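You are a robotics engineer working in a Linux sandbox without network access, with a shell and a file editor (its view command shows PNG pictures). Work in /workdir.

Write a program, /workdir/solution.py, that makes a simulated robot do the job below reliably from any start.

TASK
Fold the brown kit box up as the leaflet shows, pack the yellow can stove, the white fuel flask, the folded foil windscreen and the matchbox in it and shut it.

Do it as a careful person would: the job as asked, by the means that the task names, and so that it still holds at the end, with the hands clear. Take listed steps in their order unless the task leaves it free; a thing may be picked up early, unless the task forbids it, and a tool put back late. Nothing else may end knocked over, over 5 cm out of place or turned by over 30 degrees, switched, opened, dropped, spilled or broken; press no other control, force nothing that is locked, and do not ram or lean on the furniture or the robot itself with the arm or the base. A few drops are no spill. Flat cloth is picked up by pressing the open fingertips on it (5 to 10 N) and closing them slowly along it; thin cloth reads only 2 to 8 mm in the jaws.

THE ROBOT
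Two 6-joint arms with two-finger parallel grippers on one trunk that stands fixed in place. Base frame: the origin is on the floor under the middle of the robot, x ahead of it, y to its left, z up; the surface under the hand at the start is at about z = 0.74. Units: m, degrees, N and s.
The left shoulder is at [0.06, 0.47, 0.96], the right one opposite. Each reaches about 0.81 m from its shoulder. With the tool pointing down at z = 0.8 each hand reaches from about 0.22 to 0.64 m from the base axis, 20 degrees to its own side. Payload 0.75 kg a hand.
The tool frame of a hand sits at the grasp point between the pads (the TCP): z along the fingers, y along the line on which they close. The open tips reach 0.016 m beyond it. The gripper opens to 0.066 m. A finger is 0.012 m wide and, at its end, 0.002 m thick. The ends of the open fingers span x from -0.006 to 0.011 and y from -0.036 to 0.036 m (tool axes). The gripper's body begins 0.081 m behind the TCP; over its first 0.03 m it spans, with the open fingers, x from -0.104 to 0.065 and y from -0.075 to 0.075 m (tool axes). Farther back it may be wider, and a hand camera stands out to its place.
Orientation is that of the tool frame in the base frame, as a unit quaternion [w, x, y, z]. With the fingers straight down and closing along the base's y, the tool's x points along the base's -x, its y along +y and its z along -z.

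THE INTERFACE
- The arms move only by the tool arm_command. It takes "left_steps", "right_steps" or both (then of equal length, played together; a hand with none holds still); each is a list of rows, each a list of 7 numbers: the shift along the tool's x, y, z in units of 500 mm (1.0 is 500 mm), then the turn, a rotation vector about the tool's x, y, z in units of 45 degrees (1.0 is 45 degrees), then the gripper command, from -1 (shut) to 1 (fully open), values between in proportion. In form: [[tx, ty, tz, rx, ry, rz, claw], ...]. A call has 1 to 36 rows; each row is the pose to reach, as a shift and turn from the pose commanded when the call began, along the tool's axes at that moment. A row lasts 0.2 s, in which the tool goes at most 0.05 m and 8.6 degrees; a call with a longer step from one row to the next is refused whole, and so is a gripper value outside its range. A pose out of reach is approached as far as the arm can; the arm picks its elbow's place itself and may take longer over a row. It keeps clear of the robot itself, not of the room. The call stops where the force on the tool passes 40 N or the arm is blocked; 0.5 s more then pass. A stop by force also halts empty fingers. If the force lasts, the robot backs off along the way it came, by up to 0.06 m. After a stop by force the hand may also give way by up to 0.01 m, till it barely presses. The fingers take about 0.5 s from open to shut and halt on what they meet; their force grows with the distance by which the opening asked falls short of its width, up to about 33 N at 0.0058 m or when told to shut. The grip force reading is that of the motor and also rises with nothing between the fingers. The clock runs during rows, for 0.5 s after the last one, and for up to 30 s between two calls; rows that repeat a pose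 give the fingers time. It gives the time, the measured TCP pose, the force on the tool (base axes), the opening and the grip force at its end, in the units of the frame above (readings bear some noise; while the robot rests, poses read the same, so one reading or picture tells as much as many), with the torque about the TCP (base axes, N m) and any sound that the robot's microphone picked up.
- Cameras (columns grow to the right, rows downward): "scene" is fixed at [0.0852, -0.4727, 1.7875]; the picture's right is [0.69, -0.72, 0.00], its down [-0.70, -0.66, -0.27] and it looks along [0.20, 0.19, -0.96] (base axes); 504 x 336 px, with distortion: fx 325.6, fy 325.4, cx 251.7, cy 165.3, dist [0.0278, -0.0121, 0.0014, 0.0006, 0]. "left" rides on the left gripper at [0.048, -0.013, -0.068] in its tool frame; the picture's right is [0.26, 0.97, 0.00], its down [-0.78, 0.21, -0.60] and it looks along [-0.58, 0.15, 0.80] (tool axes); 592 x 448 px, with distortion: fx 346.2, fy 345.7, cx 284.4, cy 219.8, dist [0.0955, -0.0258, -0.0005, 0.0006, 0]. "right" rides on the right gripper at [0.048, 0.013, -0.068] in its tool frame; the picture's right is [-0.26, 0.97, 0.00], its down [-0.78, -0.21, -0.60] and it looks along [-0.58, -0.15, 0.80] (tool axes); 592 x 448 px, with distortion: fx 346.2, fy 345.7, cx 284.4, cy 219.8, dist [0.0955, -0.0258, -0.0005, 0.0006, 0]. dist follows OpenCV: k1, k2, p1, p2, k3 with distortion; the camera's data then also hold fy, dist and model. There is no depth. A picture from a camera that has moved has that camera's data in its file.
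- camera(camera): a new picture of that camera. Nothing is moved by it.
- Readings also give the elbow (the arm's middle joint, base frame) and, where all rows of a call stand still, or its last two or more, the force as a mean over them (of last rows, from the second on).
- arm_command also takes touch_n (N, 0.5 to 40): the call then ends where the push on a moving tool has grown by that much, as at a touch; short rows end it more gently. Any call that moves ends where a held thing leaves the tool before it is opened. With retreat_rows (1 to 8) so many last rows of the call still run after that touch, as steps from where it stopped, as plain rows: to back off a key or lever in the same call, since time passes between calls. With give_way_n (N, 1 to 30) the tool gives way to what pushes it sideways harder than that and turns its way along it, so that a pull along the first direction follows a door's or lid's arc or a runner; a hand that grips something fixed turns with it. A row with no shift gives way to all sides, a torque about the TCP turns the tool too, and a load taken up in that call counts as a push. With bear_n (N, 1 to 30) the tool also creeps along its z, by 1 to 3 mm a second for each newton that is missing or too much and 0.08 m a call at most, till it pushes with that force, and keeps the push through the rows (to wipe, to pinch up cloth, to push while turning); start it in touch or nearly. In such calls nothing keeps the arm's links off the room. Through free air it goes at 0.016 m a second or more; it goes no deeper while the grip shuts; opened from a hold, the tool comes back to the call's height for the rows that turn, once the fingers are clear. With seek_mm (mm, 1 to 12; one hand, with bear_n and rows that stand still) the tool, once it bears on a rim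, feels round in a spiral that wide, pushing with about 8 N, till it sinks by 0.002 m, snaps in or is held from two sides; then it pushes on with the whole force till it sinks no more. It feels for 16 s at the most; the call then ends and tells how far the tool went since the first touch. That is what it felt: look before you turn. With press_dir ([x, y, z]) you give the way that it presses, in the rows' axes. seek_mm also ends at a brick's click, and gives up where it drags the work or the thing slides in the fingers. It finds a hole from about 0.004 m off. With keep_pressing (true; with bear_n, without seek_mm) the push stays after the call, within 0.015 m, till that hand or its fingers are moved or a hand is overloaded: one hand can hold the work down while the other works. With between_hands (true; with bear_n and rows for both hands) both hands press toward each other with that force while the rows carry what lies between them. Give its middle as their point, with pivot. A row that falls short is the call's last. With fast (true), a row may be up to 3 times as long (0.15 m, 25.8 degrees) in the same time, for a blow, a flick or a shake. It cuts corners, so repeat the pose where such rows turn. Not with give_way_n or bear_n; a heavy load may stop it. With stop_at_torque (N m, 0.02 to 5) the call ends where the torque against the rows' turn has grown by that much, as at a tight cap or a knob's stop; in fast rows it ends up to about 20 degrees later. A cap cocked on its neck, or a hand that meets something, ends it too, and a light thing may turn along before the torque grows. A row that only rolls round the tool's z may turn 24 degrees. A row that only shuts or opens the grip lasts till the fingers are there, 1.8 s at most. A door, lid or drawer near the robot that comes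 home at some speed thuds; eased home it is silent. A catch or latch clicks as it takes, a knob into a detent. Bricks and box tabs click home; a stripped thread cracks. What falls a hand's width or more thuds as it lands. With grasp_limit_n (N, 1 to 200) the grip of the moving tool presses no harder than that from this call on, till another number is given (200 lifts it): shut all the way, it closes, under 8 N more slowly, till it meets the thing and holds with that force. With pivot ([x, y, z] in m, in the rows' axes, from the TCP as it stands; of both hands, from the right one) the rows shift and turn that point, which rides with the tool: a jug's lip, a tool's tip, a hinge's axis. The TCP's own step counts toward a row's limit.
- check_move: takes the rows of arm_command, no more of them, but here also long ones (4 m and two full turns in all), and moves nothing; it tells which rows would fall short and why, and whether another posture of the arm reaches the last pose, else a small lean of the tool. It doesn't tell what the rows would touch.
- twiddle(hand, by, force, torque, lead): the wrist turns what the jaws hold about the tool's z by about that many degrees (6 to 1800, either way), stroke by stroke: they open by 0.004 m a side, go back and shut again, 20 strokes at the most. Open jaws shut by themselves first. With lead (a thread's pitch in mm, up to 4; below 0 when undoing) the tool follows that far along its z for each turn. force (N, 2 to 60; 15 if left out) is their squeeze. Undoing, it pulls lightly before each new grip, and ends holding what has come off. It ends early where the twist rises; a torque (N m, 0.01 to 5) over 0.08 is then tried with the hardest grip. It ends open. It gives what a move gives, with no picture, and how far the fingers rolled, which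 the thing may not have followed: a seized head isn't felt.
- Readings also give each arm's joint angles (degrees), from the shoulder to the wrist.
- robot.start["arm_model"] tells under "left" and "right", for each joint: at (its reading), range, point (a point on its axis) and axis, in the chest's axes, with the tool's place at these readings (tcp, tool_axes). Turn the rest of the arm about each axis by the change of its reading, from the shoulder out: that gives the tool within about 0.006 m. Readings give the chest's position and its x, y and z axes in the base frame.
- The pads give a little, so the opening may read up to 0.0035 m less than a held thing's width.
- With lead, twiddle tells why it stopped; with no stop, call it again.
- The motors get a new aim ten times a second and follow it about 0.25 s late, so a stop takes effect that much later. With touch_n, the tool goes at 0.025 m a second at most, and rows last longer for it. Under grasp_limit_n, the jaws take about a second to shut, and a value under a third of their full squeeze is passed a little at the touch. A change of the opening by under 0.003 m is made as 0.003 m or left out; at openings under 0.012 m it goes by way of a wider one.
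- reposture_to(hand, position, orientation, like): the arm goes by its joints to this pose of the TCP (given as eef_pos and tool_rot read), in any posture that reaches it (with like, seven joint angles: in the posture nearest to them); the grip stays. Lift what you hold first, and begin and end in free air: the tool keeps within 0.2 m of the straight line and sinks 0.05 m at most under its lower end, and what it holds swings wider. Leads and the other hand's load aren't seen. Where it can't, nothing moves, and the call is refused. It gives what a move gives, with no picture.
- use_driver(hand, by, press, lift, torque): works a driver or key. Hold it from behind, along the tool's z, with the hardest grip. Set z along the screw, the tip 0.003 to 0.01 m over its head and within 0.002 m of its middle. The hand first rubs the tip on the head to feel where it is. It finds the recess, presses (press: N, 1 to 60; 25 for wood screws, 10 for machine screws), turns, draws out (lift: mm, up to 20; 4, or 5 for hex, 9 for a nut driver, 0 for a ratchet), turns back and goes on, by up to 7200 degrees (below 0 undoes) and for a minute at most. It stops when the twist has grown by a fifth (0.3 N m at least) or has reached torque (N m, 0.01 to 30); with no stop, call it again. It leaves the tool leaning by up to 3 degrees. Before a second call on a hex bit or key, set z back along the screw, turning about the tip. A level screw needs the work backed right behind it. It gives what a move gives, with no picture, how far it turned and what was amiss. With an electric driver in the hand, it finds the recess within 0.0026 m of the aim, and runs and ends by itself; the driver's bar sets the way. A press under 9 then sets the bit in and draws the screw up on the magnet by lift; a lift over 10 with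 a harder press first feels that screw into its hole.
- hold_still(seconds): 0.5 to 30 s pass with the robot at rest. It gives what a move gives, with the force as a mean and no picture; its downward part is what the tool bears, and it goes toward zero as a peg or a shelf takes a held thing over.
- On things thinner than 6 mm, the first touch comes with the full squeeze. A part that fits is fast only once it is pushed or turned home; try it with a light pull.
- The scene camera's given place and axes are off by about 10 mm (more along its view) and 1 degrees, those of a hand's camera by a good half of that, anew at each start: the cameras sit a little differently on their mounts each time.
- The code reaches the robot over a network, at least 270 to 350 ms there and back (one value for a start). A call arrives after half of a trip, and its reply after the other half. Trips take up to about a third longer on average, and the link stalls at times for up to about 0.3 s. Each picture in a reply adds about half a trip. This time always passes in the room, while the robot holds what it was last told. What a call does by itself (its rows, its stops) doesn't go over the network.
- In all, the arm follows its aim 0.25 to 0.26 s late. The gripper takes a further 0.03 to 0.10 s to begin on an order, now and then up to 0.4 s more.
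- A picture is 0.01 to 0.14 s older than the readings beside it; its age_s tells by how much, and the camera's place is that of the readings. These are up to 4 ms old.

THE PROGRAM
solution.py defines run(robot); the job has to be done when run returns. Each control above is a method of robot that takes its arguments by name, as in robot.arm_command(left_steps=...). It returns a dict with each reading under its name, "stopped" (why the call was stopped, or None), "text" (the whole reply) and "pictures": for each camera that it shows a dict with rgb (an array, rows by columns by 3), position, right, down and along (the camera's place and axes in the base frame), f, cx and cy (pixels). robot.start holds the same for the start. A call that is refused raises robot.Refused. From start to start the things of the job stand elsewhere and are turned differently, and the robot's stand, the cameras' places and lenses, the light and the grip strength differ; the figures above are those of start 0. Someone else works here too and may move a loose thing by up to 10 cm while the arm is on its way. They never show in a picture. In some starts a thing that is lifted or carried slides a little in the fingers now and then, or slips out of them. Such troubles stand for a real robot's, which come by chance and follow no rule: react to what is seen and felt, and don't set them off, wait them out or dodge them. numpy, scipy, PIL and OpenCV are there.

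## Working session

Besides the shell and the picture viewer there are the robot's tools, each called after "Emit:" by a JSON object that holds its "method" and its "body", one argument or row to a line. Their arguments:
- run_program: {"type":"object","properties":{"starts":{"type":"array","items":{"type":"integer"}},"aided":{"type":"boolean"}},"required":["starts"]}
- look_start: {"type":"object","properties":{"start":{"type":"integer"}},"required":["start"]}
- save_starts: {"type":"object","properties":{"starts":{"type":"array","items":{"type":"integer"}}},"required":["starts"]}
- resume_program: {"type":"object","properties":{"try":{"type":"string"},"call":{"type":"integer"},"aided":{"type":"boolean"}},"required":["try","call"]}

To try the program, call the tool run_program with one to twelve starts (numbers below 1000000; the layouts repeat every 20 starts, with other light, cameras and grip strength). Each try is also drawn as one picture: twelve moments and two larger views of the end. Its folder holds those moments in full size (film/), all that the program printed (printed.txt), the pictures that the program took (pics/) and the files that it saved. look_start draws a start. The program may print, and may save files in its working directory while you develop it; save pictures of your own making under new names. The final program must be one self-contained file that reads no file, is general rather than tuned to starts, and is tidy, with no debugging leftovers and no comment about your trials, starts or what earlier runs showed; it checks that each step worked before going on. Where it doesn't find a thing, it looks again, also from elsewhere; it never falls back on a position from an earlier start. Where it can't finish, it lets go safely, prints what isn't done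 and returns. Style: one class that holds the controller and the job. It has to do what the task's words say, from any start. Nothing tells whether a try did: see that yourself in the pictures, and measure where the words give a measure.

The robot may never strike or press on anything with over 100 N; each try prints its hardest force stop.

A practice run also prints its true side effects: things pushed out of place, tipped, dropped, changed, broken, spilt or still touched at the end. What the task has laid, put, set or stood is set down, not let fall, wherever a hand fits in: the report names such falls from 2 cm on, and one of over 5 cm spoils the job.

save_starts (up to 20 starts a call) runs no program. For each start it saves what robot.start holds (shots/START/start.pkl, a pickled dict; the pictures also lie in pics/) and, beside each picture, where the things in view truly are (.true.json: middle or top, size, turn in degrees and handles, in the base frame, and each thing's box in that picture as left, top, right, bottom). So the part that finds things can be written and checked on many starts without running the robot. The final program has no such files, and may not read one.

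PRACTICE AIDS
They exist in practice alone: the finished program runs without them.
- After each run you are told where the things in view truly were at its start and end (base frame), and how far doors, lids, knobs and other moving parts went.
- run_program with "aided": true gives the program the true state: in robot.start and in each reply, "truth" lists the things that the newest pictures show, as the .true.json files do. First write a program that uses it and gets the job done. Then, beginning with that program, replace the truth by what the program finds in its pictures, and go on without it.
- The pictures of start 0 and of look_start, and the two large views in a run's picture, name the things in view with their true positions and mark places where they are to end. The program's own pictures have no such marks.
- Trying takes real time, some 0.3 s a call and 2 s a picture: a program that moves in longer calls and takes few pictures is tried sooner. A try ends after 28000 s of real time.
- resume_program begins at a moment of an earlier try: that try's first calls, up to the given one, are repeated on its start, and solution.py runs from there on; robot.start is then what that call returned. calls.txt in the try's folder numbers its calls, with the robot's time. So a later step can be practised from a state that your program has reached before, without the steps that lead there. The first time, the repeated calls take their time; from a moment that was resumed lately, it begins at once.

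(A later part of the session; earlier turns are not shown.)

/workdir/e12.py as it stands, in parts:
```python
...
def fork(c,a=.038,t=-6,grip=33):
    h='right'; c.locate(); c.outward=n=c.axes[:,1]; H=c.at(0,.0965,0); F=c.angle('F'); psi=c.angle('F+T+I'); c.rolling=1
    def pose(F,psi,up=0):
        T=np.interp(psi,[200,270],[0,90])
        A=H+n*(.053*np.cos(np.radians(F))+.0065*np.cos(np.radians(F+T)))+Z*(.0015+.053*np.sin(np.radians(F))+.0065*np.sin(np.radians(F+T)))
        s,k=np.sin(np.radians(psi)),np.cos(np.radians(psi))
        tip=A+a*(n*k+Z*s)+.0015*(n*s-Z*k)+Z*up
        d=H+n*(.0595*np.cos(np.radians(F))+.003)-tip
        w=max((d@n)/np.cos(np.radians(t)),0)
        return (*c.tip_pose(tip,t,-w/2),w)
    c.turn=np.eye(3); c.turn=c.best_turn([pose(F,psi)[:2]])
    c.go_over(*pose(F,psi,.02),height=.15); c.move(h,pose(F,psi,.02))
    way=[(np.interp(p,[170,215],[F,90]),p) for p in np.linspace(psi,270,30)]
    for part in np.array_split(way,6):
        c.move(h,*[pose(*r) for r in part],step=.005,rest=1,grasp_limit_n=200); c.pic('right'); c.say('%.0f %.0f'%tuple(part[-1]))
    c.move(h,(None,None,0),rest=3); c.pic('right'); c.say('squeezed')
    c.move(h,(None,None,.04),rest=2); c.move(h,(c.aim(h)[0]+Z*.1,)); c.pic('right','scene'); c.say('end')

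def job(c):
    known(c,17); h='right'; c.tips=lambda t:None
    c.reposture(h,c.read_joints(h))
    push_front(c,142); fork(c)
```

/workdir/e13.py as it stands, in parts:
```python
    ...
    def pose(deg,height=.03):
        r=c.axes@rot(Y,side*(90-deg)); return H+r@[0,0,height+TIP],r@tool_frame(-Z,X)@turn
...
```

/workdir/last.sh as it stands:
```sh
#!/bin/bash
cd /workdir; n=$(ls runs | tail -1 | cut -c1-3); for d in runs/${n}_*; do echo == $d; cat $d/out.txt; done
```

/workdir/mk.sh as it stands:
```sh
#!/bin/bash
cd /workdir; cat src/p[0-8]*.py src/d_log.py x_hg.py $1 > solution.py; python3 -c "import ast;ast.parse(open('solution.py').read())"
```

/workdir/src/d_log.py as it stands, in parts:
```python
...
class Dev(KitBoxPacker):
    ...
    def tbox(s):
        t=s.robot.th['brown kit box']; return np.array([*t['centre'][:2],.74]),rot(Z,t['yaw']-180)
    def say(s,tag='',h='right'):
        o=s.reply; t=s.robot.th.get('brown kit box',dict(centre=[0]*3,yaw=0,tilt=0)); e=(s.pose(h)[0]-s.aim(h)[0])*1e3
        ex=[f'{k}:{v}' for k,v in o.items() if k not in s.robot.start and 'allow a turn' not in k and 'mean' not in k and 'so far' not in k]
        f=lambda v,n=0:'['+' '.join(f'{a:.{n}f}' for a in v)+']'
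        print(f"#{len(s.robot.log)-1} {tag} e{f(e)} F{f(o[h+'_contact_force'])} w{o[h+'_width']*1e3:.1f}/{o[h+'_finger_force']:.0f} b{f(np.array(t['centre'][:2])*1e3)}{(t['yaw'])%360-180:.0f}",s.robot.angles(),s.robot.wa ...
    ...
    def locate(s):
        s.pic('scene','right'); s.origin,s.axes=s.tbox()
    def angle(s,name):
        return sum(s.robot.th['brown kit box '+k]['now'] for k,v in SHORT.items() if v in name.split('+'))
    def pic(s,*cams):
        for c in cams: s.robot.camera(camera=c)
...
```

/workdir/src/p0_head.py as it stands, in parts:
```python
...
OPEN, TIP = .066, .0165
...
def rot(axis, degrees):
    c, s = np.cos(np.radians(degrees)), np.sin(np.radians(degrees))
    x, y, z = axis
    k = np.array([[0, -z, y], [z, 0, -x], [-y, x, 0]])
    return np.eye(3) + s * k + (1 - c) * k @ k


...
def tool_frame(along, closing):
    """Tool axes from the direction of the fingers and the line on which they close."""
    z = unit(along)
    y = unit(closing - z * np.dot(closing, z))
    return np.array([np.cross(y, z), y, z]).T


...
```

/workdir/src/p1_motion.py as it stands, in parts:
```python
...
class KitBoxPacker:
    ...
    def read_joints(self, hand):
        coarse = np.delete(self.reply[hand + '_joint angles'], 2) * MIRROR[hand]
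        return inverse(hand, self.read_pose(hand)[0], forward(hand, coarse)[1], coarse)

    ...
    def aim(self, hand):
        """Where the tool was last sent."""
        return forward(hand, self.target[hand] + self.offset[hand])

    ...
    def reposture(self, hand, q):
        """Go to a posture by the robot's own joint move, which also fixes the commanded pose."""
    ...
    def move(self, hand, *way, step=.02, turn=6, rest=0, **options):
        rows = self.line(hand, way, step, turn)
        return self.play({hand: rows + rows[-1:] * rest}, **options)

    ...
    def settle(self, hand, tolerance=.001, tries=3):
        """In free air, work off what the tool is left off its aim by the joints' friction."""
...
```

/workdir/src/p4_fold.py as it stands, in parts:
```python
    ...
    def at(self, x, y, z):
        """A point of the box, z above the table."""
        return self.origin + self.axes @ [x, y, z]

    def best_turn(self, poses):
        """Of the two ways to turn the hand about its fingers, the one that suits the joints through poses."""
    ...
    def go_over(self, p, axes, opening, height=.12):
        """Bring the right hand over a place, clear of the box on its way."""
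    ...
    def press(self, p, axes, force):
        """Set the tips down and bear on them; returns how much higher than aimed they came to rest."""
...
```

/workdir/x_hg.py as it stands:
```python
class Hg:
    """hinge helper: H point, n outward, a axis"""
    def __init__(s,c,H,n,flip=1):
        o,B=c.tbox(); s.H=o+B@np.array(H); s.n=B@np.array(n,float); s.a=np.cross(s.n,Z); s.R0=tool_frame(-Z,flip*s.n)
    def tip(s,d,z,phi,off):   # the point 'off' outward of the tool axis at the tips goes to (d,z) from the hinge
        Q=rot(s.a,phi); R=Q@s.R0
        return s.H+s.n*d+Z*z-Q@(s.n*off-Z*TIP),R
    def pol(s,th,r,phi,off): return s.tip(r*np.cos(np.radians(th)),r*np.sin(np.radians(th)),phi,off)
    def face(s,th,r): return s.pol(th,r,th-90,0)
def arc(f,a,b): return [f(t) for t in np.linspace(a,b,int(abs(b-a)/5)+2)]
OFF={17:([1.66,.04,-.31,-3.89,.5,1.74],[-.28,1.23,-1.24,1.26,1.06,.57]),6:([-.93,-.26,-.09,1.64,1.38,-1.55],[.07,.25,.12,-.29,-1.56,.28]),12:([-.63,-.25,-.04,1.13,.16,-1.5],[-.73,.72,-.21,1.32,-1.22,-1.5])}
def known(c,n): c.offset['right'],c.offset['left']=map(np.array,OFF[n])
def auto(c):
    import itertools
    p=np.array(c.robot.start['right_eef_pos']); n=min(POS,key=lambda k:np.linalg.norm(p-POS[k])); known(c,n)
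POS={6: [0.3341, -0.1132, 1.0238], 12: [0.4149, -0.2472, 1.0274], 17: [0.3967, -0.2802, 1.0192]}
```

```bash
cd /workdir && ./last.sh | cut -c1-170
```

```text
== runs/062_start17
#7 side e[-3 -1 -5] F[7 1 -4] w2.5/17 b[417 -419]-1 F=68 I=75 SR=72 SL=92 eLB=81   
#10 side done e[-1 1 -6] F[1 1 -4] w30.1/0 b[422 -417]-1 SL=88   
#17 side e[-0 1 -0] F[-5 0 6] w2.8/17 b[425 -417]0 SR=92   
#20 side done e[1 -1 -0] F[-0 -2 -5] w30.1/0 b[420 -419]-1 SR=89   
#28 slid e[5 -12 0] F[-4 -8 14] w0.0/17 b[422 -394]0 F=60 I=78 eRF=91   
#39  there e[1 1 0] F[-6 -5 2] w66.0/0 b[422 -393]0   E-27,4 A22,9 t-48 
#41  gripped e[1 1 0] F[-5 -5 1] w51.1/19 b[422 -405]0 F=40 T=-3 I=100  E-24,3 A26,10 t-48 
#43 72 175 -11 0 e[0 1 -0] F[8 5 -4] w50.4/19 b[421 -400]0 F=61 I=115  E-25,5 A24,11 t-11 
#45 80 190 4 5 e[-1 -0 -2] F[7 4 1] w50.1/18 b[420 -401]0 F=75 SL=91  E-26,5 A24,11 t4 
#47 90 200 14 10 e[-3 1 -2] F[7 4 2] w50.4/19 b[419 -414]1 F=80  E-26,10 A24,12 t13 
#49 90 222 36 8 e[-3 -0 -2] F[-0 1 10] w49.7/19 b[419 -415]1 F=86 T=2 I=128 SL=89  E-26,12 A24,13 t35 
#51 90 230 26 3 e[3 -3 1] F[-3 -1 0] w46.9/9 b[424 -412]0 F=88 T=4  E-26,13 A23,24 t26 
#53 90 235 14 3 e[3 -2 1] F[-5 -2 4] w41.9/9 b[423 -408]0 I=130  E-23,13 A22,36 t14 
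#55 90 242 5 3 e[1 -1 -1] F[-4 -3 1] w32.2/9 b[421 -406]0 F=90 I=138 B=-2  E-18,13 A18,48 t5 
#57 92 255 0 4 e[1 -0 0] F[-4 -2 4] w27.6/17 b[421 -406]0 T=13 L=-2  E-14,12 A15,53 t0 
#58  squeezed e[1 -0 -1] F[-4 -3 3] w26.2/30 b[422 -406]0   E-14,13 A15,54 t0 
#60  opened e[2 0 0] F[-2 -1 2] w39.6/31 b[423 -402]0 F=81 I=121  E-23,36 A23,53 t0 
#65 end e[2 0 2] F[2 0 -5] w65.5/0 b[423 -396]-1 F=68 I=93 SL=88 eRB=81  E-11,-71 A35,-89 t0 
```

```bash
cd /workdir
python3 - <<'E'
s=open('e12.py').read().split('def job')[0]
s=s.replace("way=[(np.interp(p,[170,215],[F,90]),p) for p in np.linspace(psi,270,30)]","way=[(np.interp(p,[187,196,208,227,240],[F,75,82,88,90]),p) for p in np.r_[np.linspace(psi,185,4),np.linspace(188,270,28)]]").replace("np.array_split(way,6)","np.array_split(way,8)")
open('e12.py','w').write(s+'''
def job(c):
    known(c,17); h='right'; c.tips=lambda t:None
    c.reposture(h,c.read_joints(h))
    fork(c,a=.043,t=0)
''')
E
./mk.sh e12.py
```

```text
(no output)
```

Emit:
{"method": "resume_program", "body": {
  "try": "062_start17",
  "call": 624,
  "aided": true
}}

```text
start 17: the program ran to its end; ended at 1262 s after 28 calls; force stops 2, the hardest at 46 N; side effects: none; picture: runs/063_start17/film.png
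truly, at the start (base frame, m): brown kit box middle [0.409, -0.329, 0.741], turned -179.0 degrees; yellow can stove middle [0.402, -0.044, 0.772], turned 110.0 degrees; brown kit box inside top [0.409, -0.331, 0.743], turned -179.0 degrees; white fuel flask middle [0.473, 0.025, 0.761], turned 110.0 degrees; folded foil windscreen middle [0.553, 0.054, 0.758], turned 110.0 degrees; matchbox middle [0.373, 0.036, 0.757], turned -160.0 degrees; brown kit box front wall middle [0.407, -0.206, 0.741], turned to -0.0 degrees (shut 90.0, open 0.0); brown kit box wall top middle [0.406, -0.176, 0.741], turned to -0.0 degrees (shut 90.0, open 0.0); brown kit box right side middle [0.286, -0.331, 0.741], turned to 0.0 degrees (shut 90.0, open 0.0); brown kit box inner wall middle [0.405, -0.146, 0.741], turned to -0.0 degrees (shut 90.0, open 0.0); brown kit box right front ear middle [0.284, -0.209, 0.741], turned to -0.0 degrees (shut 90.0, open 0.0); brown kit box left side middle [0.532, -0.326, 0.741], turned to 0.0 degrees (shut 90.0, open 0.0); brown kit box left front ear middle [0.53, -0.204, 0.741], turned to -0.0 degrees (shut 90.0, open 0.0); brown kit box back wall middle [0.412, -0.452, 0.741], turned to -0.0 degrees (shut 90.0, open 0.0); brown kit box right back ear middle [0.289, -0.454, 0.741], turned to 0.0 degrees (shut 90.0, open 0.0); brown kit box left back ear middle [0.535, -0.449, 0.741], turned to 0.0 degrees (shut 90.0, open 0.0)
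truly, at the end (base frame, m): brown kit box middle [0.431, -0.389, 0.742], turned 179.0 degrees; yellow can stove middle [0.402, -0.044, 0.772], turned 110.0 degrees; brown kit box inside top [0.431, -0.391, 0.743], turned 179.0 degrees; white fuel flask middle [0.473, 0.025, 0.761], turned 110.0 degrees; folded foil windscreen middle [0.553, 0.054, 0.758], turned 110.0 degrees; matchbox middle [0.373, 0.036, 0.757], turned -160.0 degrees; brown kit box inner wall middle [0.432, -0.3, 0.794], turned to 92.4 degrees (shut 90.0, open 0.0); brown kit box wall top middle [0.433, -0.274, 0.794], turned to 26.0 degrees (shut 90.0, open 0.0); brown kit box front wall middle [0.432, -0.283, 0.766], turned to 68.8 degrees (shut 90.0, open 0.0); brown kit box right side middle [0.334, -0.388, 0.768], turned to 88.9 degrees (shut 90.0, open 0.0); brown kit box left side middle [0.528, -0.391, 0.768], turned to 88.7 degrees (shut 90.0, open 0.0); brown kit box left back ear middle [0.498, -0.488, 0.769], turned to 80.8 degrees (shut 90.0, open 0.0); brown kit box back wall middle [0.429, -0.513, 0.742], turned to -0.0 degrees (shut 90.0, open 0.0); box leaflet middle [0.719, -0.344, 0.873], turned -87.0 degrees; kit goods board middle [0.468, 0.023, 0.75], turned 110.0 degrees; brown kit box lid middle [0.428, -0.631, 0.741], turned to 0.0 degrees (shut 90.0, open 0.0)
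truly, parts that move: brown kit box front wall turns from 90 (shut) to 0 (open) degrees: -0 at the start, -0 to 90.6 on the way, 68.8 at the end; brown kit box wall top turns from 90 (shut) to 0 (open) degrees: -0 at the start, -2.9 to 56.1 on the way, 26 at the end; brown kit box right side turns from 90 (shut) to 0 (open) degrees: 0 at the start, 0 to 92.1 on the way, 88.9 at the end; brown kit box inner wall turns from 90 (shut) to 0 (open) degrees: -0 at the start, -0 to 138.2 on the way, 92.4 at the end; brown kit box right front ear turns from 90 (shut) to 0 (open) degrees: -0 at the start, -0 to -0 on the way, -0 at the end; brown kit box left side turns from 90 (shut) to 0 (open) degrees: 0 at the start, 0 to 92.1 on the way, 88.7 at the end; brown kit box left front ear turns from 90 (shut) to 0 (open) degrees: -0 at the start, -0 to -0 on the way, -0 at the end; brown kit box back wall turns from 90 (shut) to 0 (open) degrees: -0 at the start, -3.2 to 0.8 on the way, -0 at the end
```

```bash
cd /workdir && ./last.sh | cut -c1-170
```

```text
== runs/063_start17
#8 68 185 e[-1 -0 0] F[-0 1 8] w45.8/1 b[423 -396]-1 F=69 T=2 I=116 SR=90 SL=90 eLB=81  E-30,-3 A19,3 t-0 
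#10 76 197 e[-1 6 6] F[-2 3 17] w45.5/0 b[423 -396]-1   E-31,-3 A19,4 t0 
#12 82 209 e[-1 10 12] F[-4 3 31] w43.9/4 b[423 -396]-1 F=71  E-30,-2 A20,5 t0 
#14 86 221 e[0 0 0] F[-3 -1 -0] w53.6/0 b[424 -394]-1 F=74 SR=92 SL=91  E-30,-4 A19,7 t1 stopped in r stopped in row 5 (right hand):the force on the tool passed its limit
#16 89 234 e[3 8 22] F[-12 -2 34] w36.3/6 b[427 -395]-1 F=80 I=120  E-30,-6 A16,12 t1 
#18 90 246 e[0 0 0] F[1 1 -3] w35.7/2 b[427 -392]-1 F=84 I=124 SR=90 SL=90  E-27,-8 A16,17 t1 stopped in r stopped in row 4 (right hand):the force on the tool passed its 
#20 90 258 e[9 3 12] F[-4 -2 9] w20.7/7 b[433 -391]-1 F=90 T=22 I=134  E-15,-11 A6,34 t1 
#22 90 270 e[9 3 14] F[-7 -4 12] w14.0/15 b[433 -391]-1 T=41 I=128  E-10,-14 A0,35 t1 
#24 squeezed e[10 6 12] F[-4 -1 6] w8.5/23 b[434 -391]-1 T=56 I=123  E-4,-15 A-3,35 t1 
#28 end e[3 1 7] F[-0 -1 -4] w40.0/0 b[431 -389]-1 F=69 T=26 I=92  E-23,-68 A27,-61 t0 
```

```bash
cd /workdir
cat > e14.py <<'E'
def job(c):
    known(c,17); h='right'; c.tips=lambda t:None; c.rolling=1
    c.origin,c.axes=c.tbox() if 'brown kit box' in c.robot.th else (None,None)
    c.pic('right'); c.origin,c.axes=c.tbox(); c.outward=c.axes[:,1]; c.opening[h]=0; c.say('start')
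    p,r=c.pose(h); tip=p+r[:,2]*TIP; lean=rot(np.cross(c.outward,Z),8)
    c.move(h,(tip-lean@r[:,2]*TIP,lean@r,0),grasp_limit_n=18,rest=2); c.pic('right'); c.say('tilted')
    for P in (12,20,28,36):
        c.move(h,(None,None,0,-Z*P),rest=2); c.pic('right'); c.say(f'P{P}')
    c.move(h,(None,None,0),grasp_limit_n=200,rest=2); c.pic('right'); c.say('sq')
    c.move(h,(None,None,None,np.zeros(3)),(None,None,.04),rest=2); c.move(h,(c.aim(h)[0]+Z*.1,)); c.pic('right','scene'); c.say('end')
E
./mk.sh e14.py; grep -n "" runs/063*/calls.txt | sed -n 645,652p
```

```text
645:645 1254.1 s arm_command
646:646 1254.5 s camera
647:647 1256.5 s arm_command
648:648 1256.8 s camera
649:649 1258.6 s arm_command
650:650 1260.5 s arm_command
651:651 1260.9 s camera
652:652 1261.4 s camera
```

Emit:
{"method": "resume_program", "body": {
  "try": "063_start17",
  "call": 648,
  "aided": true
}}

```text
start 17: the program ran to its end; ended at 1279 s after 17 calls; force stops 2, the hardest at 46 N; side effects: none; picture: runs/064_start17/film.png
truly, at the start (base frame, m): brown kit box middle [0.409, -0.329, 0.741], turned -179.0 degrees; yellow can stove middle [0.402, -0.044, 0.772], turned 110.0 degrees; brown kit box inside top [0.409, -0.331, 0.743], turned -179.0 degrees; white fuel flask middle [0.473, 0.025, 0.761], turned 110.0 degrees; folded foil windscreen middle [0.553, 0.054, 0.758], turned 110.0 degrees; matchbox middle [0.373, 0.036, 0.757], turned -160.0 degrees; brown kit box front wall middle [0.407, -0.206, 0.741], turned to -0.0 degrees (shut 90.0, open 0.0); brown kit box wall top middle [0.406, -0.176, 0.741], turned to -0.0 degrees (shut 90.0, open 0.0); brown kit box right side middle [0.286, -0.331, 0.741], turned to 0.0 degrees (shut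 90.0, open 0.0); brown kit box inner wall middle [0.405, -0.146, 0.741], turned to -0.0 degrees (shut 90.0, open 0.0); brown kit box right front ear middle [0.284, -0.209, 0.741], turned to -0.0 degrees (shut 90.0, open 0.0); brown kit box left side middle [0.532, -0.326, 0.741], turned to 0.0 degrees (shut 90.0, open 0.0); brown kit box left front ear middle [0.53, -0.204, 0.741], turned to -0.0 degrees (shut 90.0, open 0.0); brown kit box back wall middle [0.412, -0.452, 0.741], turned to -0.0 degrees (shut 90.0, open 0.0); brown kit box right back ear middle [0.289, -0.454, 0.741], turned to 0.0 degrees (shut 90.0, open 0.0); brown kit box left back ear middle [0.535, -0.449, 0.741], turned to 0.0 degrees (shut 90.0, open 0.0)
truly, at the end (base frame, m): brown kit box middle [0.434, -0.384, 0.742], turned 179.0 degrees; yellow can stove middle [0.402, -0.044, 0.772], turned 110.0 degrees; brown kit box inside top [0.434, -0.385, 0.743], turned 179.0 degrees; white fuel flask middle [0.473, 0.025, 0.761], turned 110.0 degrees; folded foil windscreen middle [0.553, 0.054, 0.758], turned 110.0 degrees; matchbox middle [0.373, 0.036, 0.757], turned -160.0 degrees; brown kit box inner wall middle [0.436, -0.3, 0.792], turned to 88.3 degrees (shut 90.0, open 0.0); brown kit box wall top middle [0.436, -0.274, 0.796], turned to 32.5 degrees (shut 90.0, open 0.0); brown kit box front wall middle [0.436, -0.28, 0.767], turned to 74.7 degrees (shut 90.0, open 0.0); brown kit box left side middle [0.531, -0.386, 0.768], turned to 89.0 degrees (shut 90.0, open 0.0); brown kit box right side middle [0.337, -0.382, 0.768], turned to 89.0 degrees (shut 90.0, open 0.0); brown kit box left back ear middle [0.5, -0.483, 0.769], turned to 80.8 degrees (shut 90.0, open 0.0); brown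 kit box back wall middle [0.432, -0.507, 0.742], turned to -0.0 degrees (shut 90.0, open 0.0); box leaflet middle [0.719, -0.344, 0.873], turned -87.0 degrees; kit goods board middle [0.468, 0.023, 0.75], turned 110.0 degrees; brown kit box lid middle [0.429, -0.625, 0.741], turned to 0.0 degrees (shut 90.0, open 0.0)
truly, parts that move: brown kit box front wall turns from 90 (shut) to 0 (open) degrees: -0 at the start, -0 to 90.6 on the way, 74.7 at the end; brown kit box wall top turns from 90 (shut) to 0 (open) degrees: -0 at the start, -0.8 to 59.8 on the way, 32.5 at the end; brown kit box right side turns from 90 (shut) to 0 (open) degrees: 0 at the start, 0 to 92.1 on the way, 89 at the end; brown kit box inner wall turns from 90 (shut) to 0 (open) degrees: -0 at the start, -0 to 133.7 on the way, 88.3 at the end; brown kit box right front ear turns from 90 (shut) to 0 (open) degrees: -0 at the start, -0 to -0 on the way, -0 at the end; brown kit box left side turns from 90 (shut) to 0 (open) degrees: 0 at the start, 0 to 92 on the way, 89 at the end; brown kit box left front ear turns from 90 (shut) to 0 (open) degrees: -0 at the start, -0 to -0 on the way, -0 at the end; brown kit box back wall turns from 90 (shut) to 0 (open) degrees: -0 at the start, -0 to 0.1 on the way, -0 at the end
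```

```bash
cd /workdir && ./last.sh | cut -c1-190
```

```text
== runs/064_start17
#1 start e[0 0 0] F[-4 -1 6] w8.3/23 b[434 -391]-1 F=91 T=57 I=122 SR=90 SL=90 eLB=81  E-4,-15 A-3,35 t1 
#3 tilted e[0 1 -0] F[6 3 -2] w9.7/18 b[435 -390]-1 T=59 I=120  E-7,-14 A0,35 t9 
#5 P12 e[-0 1 -1] F[3 3 6] w9.7/19 b[434 -391]-1   E-8,-13 A-0,36 t9 
#7 P20 e[-1 1 -1] F[7 6 13] w9.7/19 b[434 -391]-1   E-7,-13 A0,36 t9 
#9 P28 e[-1 0 -1] F[1 5 20] w9.7/19 b[434 -391]-1   E-7,-13 A0,36 t8 
#11 P36 e[-1 -0 -1] F[6 6 25] w9.4/19 b[434 -391]-1   E-6,-13 A1,36 t8 
#13 sq e[-1 0 -1] F[8 6 28] w9.2/33 b[434 -391]-1   E-6,-13 A1,36 t8 
#17 end e[1 -0 -3] F[0 0 -6] w40.3/0 b[434 -384]-1 F=75 T=32 I=88  E-37,-70 A12,-64 t9 
```

```bash
cd /workdir
cat > e14.py <<'E'
def top_press(c,P=30,over=0.):
    h='right'; c.locate(); c.outward=n=c.axes[:,1]; F=c.angle('F'); T=c.angle('T'); c.rolling=1
    def apex(F,T):
        f,t=np.radians([F,F+T]); return c.at(0,.0965+.053*np.cos(f)+.0065*np.cos(t),.003+.053*np.sin(f)+.0065*np.sin(t)+TIP)
    r=c.axes@tool_frame(-Z,X); r=r@c.best_turn([(apex(F,T),r)])
    c.go_over(apex(F,T),r,0); c.move(h,(apex(F,T)+Z*.01,r)); c.settle(h); c.pic('right'); c.say('over')
    up=c.press(apex(F,T),r,10); c.pic('right'); c.say(f'on {up*1e3:.0f}')
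    for f,t,p in (((F+90)/2,T,14),(90,T,16),(90,60,22),(90,90,P),(94,90,P),(86,90,P+6)):
        c.move(h,(apex(f,t)+Z*up,r,None,-Z*p),step=.003,rest=2); c.pic('right'); c.say(f'{f:.0f} {t:.0f} {p}')
    c.move(h,(None,None,None,np.zeros(3)),(c.aim(h)[0]+Z*.1,)); c.move(h,(None,None,OPEN),rest=2); c.pic('right','scene'); c.say('end')
def job(c):
    known(c,17); h='right'; c.tips=lambda t:None; c.reposture(h,c.read_joints(h))
    top_press(c)
E
./mk.sh e14.py
```

```text
(no output)
```

Emit:
{"method": "resume_program", "body": {
  "try": "064_start17",
  "call": 665,
  "aided": true
}}

```text
start 17: the program ran to its end; ended at 1317 s after 31 calls; force stops 0; side effects: none; picture: runs/065_start17/film.png
truly, at the start (base frame, m): brown kit box middle [0.409, -0.329, 0.741], turned -179.0 degrees; yellow can stove middle [0.402, -0.044, 0.772], turned 110.0 degrees; brown kit box inside top [0.409, -0.331, 0.743], turned -179.0 degrees; white fuel flask middle [0.473, 0.025, 0.761], turned 110.0 degrees; folded foil windscreen middle [0.553, 0.054, 0.758], turned 110.0 degrees; matchbox middle [0.373, 0.036, 0.757], turned -160.0 degrees; brown kit box front wall middle [0.407, -0.206, 0.741], turned to -0.0 degrees (shut 90.0, open 0.0); brown kit box wall top middle [0.406, -0.176, 0.741], turned to -0.0 degrees (shut 90.0, open 0.0); brown kit box right side middle [0.286, -0.331, 0.741], turned to 0.0 degrees (shut 90.0, open 0.0); brown kit box inner wall middle [0.405, -0.146, 0.741], turned to -0.0 degrees (shut 90.0, open 0.0); brown kit box right front ear middle [0.284, -0.209, 0.741], turned to -0.0 degrees (shut 90.0, open 0.0); brown kit box left side middle [0.532, -0.326, 0.741], turned to 0.0 degrees (shut 90.0, open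 0.0); brown kit box left front ear middle [0.53, -0.204, 0.741], turned to -0.0 degrees (shut 90.0, open 0.0); brown kit box back wall middle [0.412, -0.452, 0.741], turned to -0.0 degrees (shut 90.0, open 0.0); brown kit box right back ear middle [0.289, -0.454, 0.741], turned to 0.0 degrees (shut 90.0, open 0.0); brown kit box left back ear middle [0.535, -0.449, 0.741], turned to 0.0 degrees (shut 90.0, open 0.0)
truly, at the end (base frame, m): brown kit box middle [0.435, -0.383, 0.742], turned 179.0 degrees; yellow can stove middle [0.402, -0.044, 0.772], turned 110.0 degrees; white fuel flask middle [0.473, 0.025, 0.761], turned 110.0 degrees; folded foil windscreen middle [0.553, 0.054, 0.758], turned 110.0 degrees; matchbox middle [0.373, 0.036, 0.757], turned -160.0 degrees; brown kit box wall top middle [0.437, -0.283, 0.797], turned to 43.3 degrees (shut 90.0, open 0.0); brown kit box inner wall middle [0.437, -0.306, 0.784], turned to 88.7 degrees (shut 90.0, open 0.0); brown kit box front wall middle [0.437, -0.284, 0.768], turned to 84.0 degrees (shut 90.0, open 0.0); brown kit box right front ear middle [0.369, -0.288, 0.769], turned to 89.5 degrees (shut 90.0, open 0.0); brown kit box left side middle [0.532, -0.385, 0.768], turned to 88.3 degrees (shut 90.0, open 0.0); brown kit box right side middle [0.338, -0.381, 0.768], turned to 88.8 degrees (shut 90.0, open 0.0); brown kit box left back ear middle [0.501, -0.482, 0.769], turned to 80.8 degrees (shut 90.0, open 0.0); brown kit box back wall middle [0.432, -0.506, 0.741], turned to -0.0 degrees (shut 90.0, open 0.0); box leaflet middle [0.719, -0.344, 0.873], turned -87.0 degrees; kit goods board middle [0.468, 0.023, 0.75], turned 110.0 degrees; brown kit box lid middle [0.43, -0.624, 0.741], turned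 to 0.0 degrees (shut 90.0, open 0.0)
truly, parts that move: brown kit box front wall turns from 90 (shut) to 0 (open) degrees: -0 at the start, -0 to 90.6 on the way, 84 at the end; brown kit box wall top turns from 90 (shut) to 0 (open) degrees: -0 at the start, -0 to 78 on the way, 43.3 at the end; brown kit box right side turns from 90 (shut) to 0 (open) degrees: 0 at the start, 0 to 89.8 on the way, 88.8 at the end; brown kit box inner wall turns from 90 (shut) to 0 (open) degrees: -0 at the start, -0 to 122.8 on the way, 88.7 at the end; brown kit box right front ear turns from 90 (shut) to 0 (open) degrees: -0 at the start, -0 to 89.5 on the way, 89.5 at the end; brown kit box left side turns from 90 (shut) to 0 (open) degrees: 0 at the start, 0 to 89.5 on the way, 88.3 at the end; brown kit box left front ear turns from 90 (shut) to 0 (open) degrees: -0 at the start, -0 to -0 on the way, -0 at the end; brown kit box back wall turns from 90 (shut) to 0 (open) degrees: -0 at the start, -0 to 0.1 on the way, -0 at the end
```

```bash
cd /workdir && ./last.sh | cut -c1-190
```

```text
== runs/065_start17
#9 over e[1 1 -0] F[1 -2 -6] w0.0/24 b[434 -384]-1 F=75 T=32 I=88 SR=89 SL=89 eLB=81  E0,-24 A1,-11 t0 
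#15 on 1 e[-1 1 -0] F[3 1 10] w0.0/24 b[434 -384]-1 F=73  E1,-14 A1,-2 t0 
#17 82 32 14 e[-1 6 -1] F[5 4 7] w0.0/24 b[434 -384]-1 F=76 I=87  E1,-16 A1,-3 t0 
#19 90 32 16 e[-1 -0 -1] F[6 2 10] w0.0/24 b[434 -384]-1 F=89 T=41  E-1,-31 A1,-1 t0 
#21 90 60 22 e[0 -2 -1] F[3 2 19] w0.0/24 b[434 -384]-1 F=90 T=59 I=94  E-2,-45 A0,-1 t-0 
#23 90 90 30 e[0 -2 -0] F[-3 0 32] w0.0/24 b[434 -384]-1 T=75  E-0,-49 A0,-0 t-0 
#25 94 90 30 e[0 2 0] F[5 4 29] w0.0/24 b[434 -384]-1   E-0,-49 A0,-0 t-0 
#27 86 90 36 e[-0 -5 -1] F[-8 -6 34] w0.0/24 b[434 -384]-1 F=89 T=78 I=91  E0,-49 A0,-0 t-1 
#31 end e[2 1 2] F[0 -0 -4] w65.5/0 b[435 -383]-1 F=84 T=43 I=89 eRF=90  E1,-129 A1,-99 t0 
```

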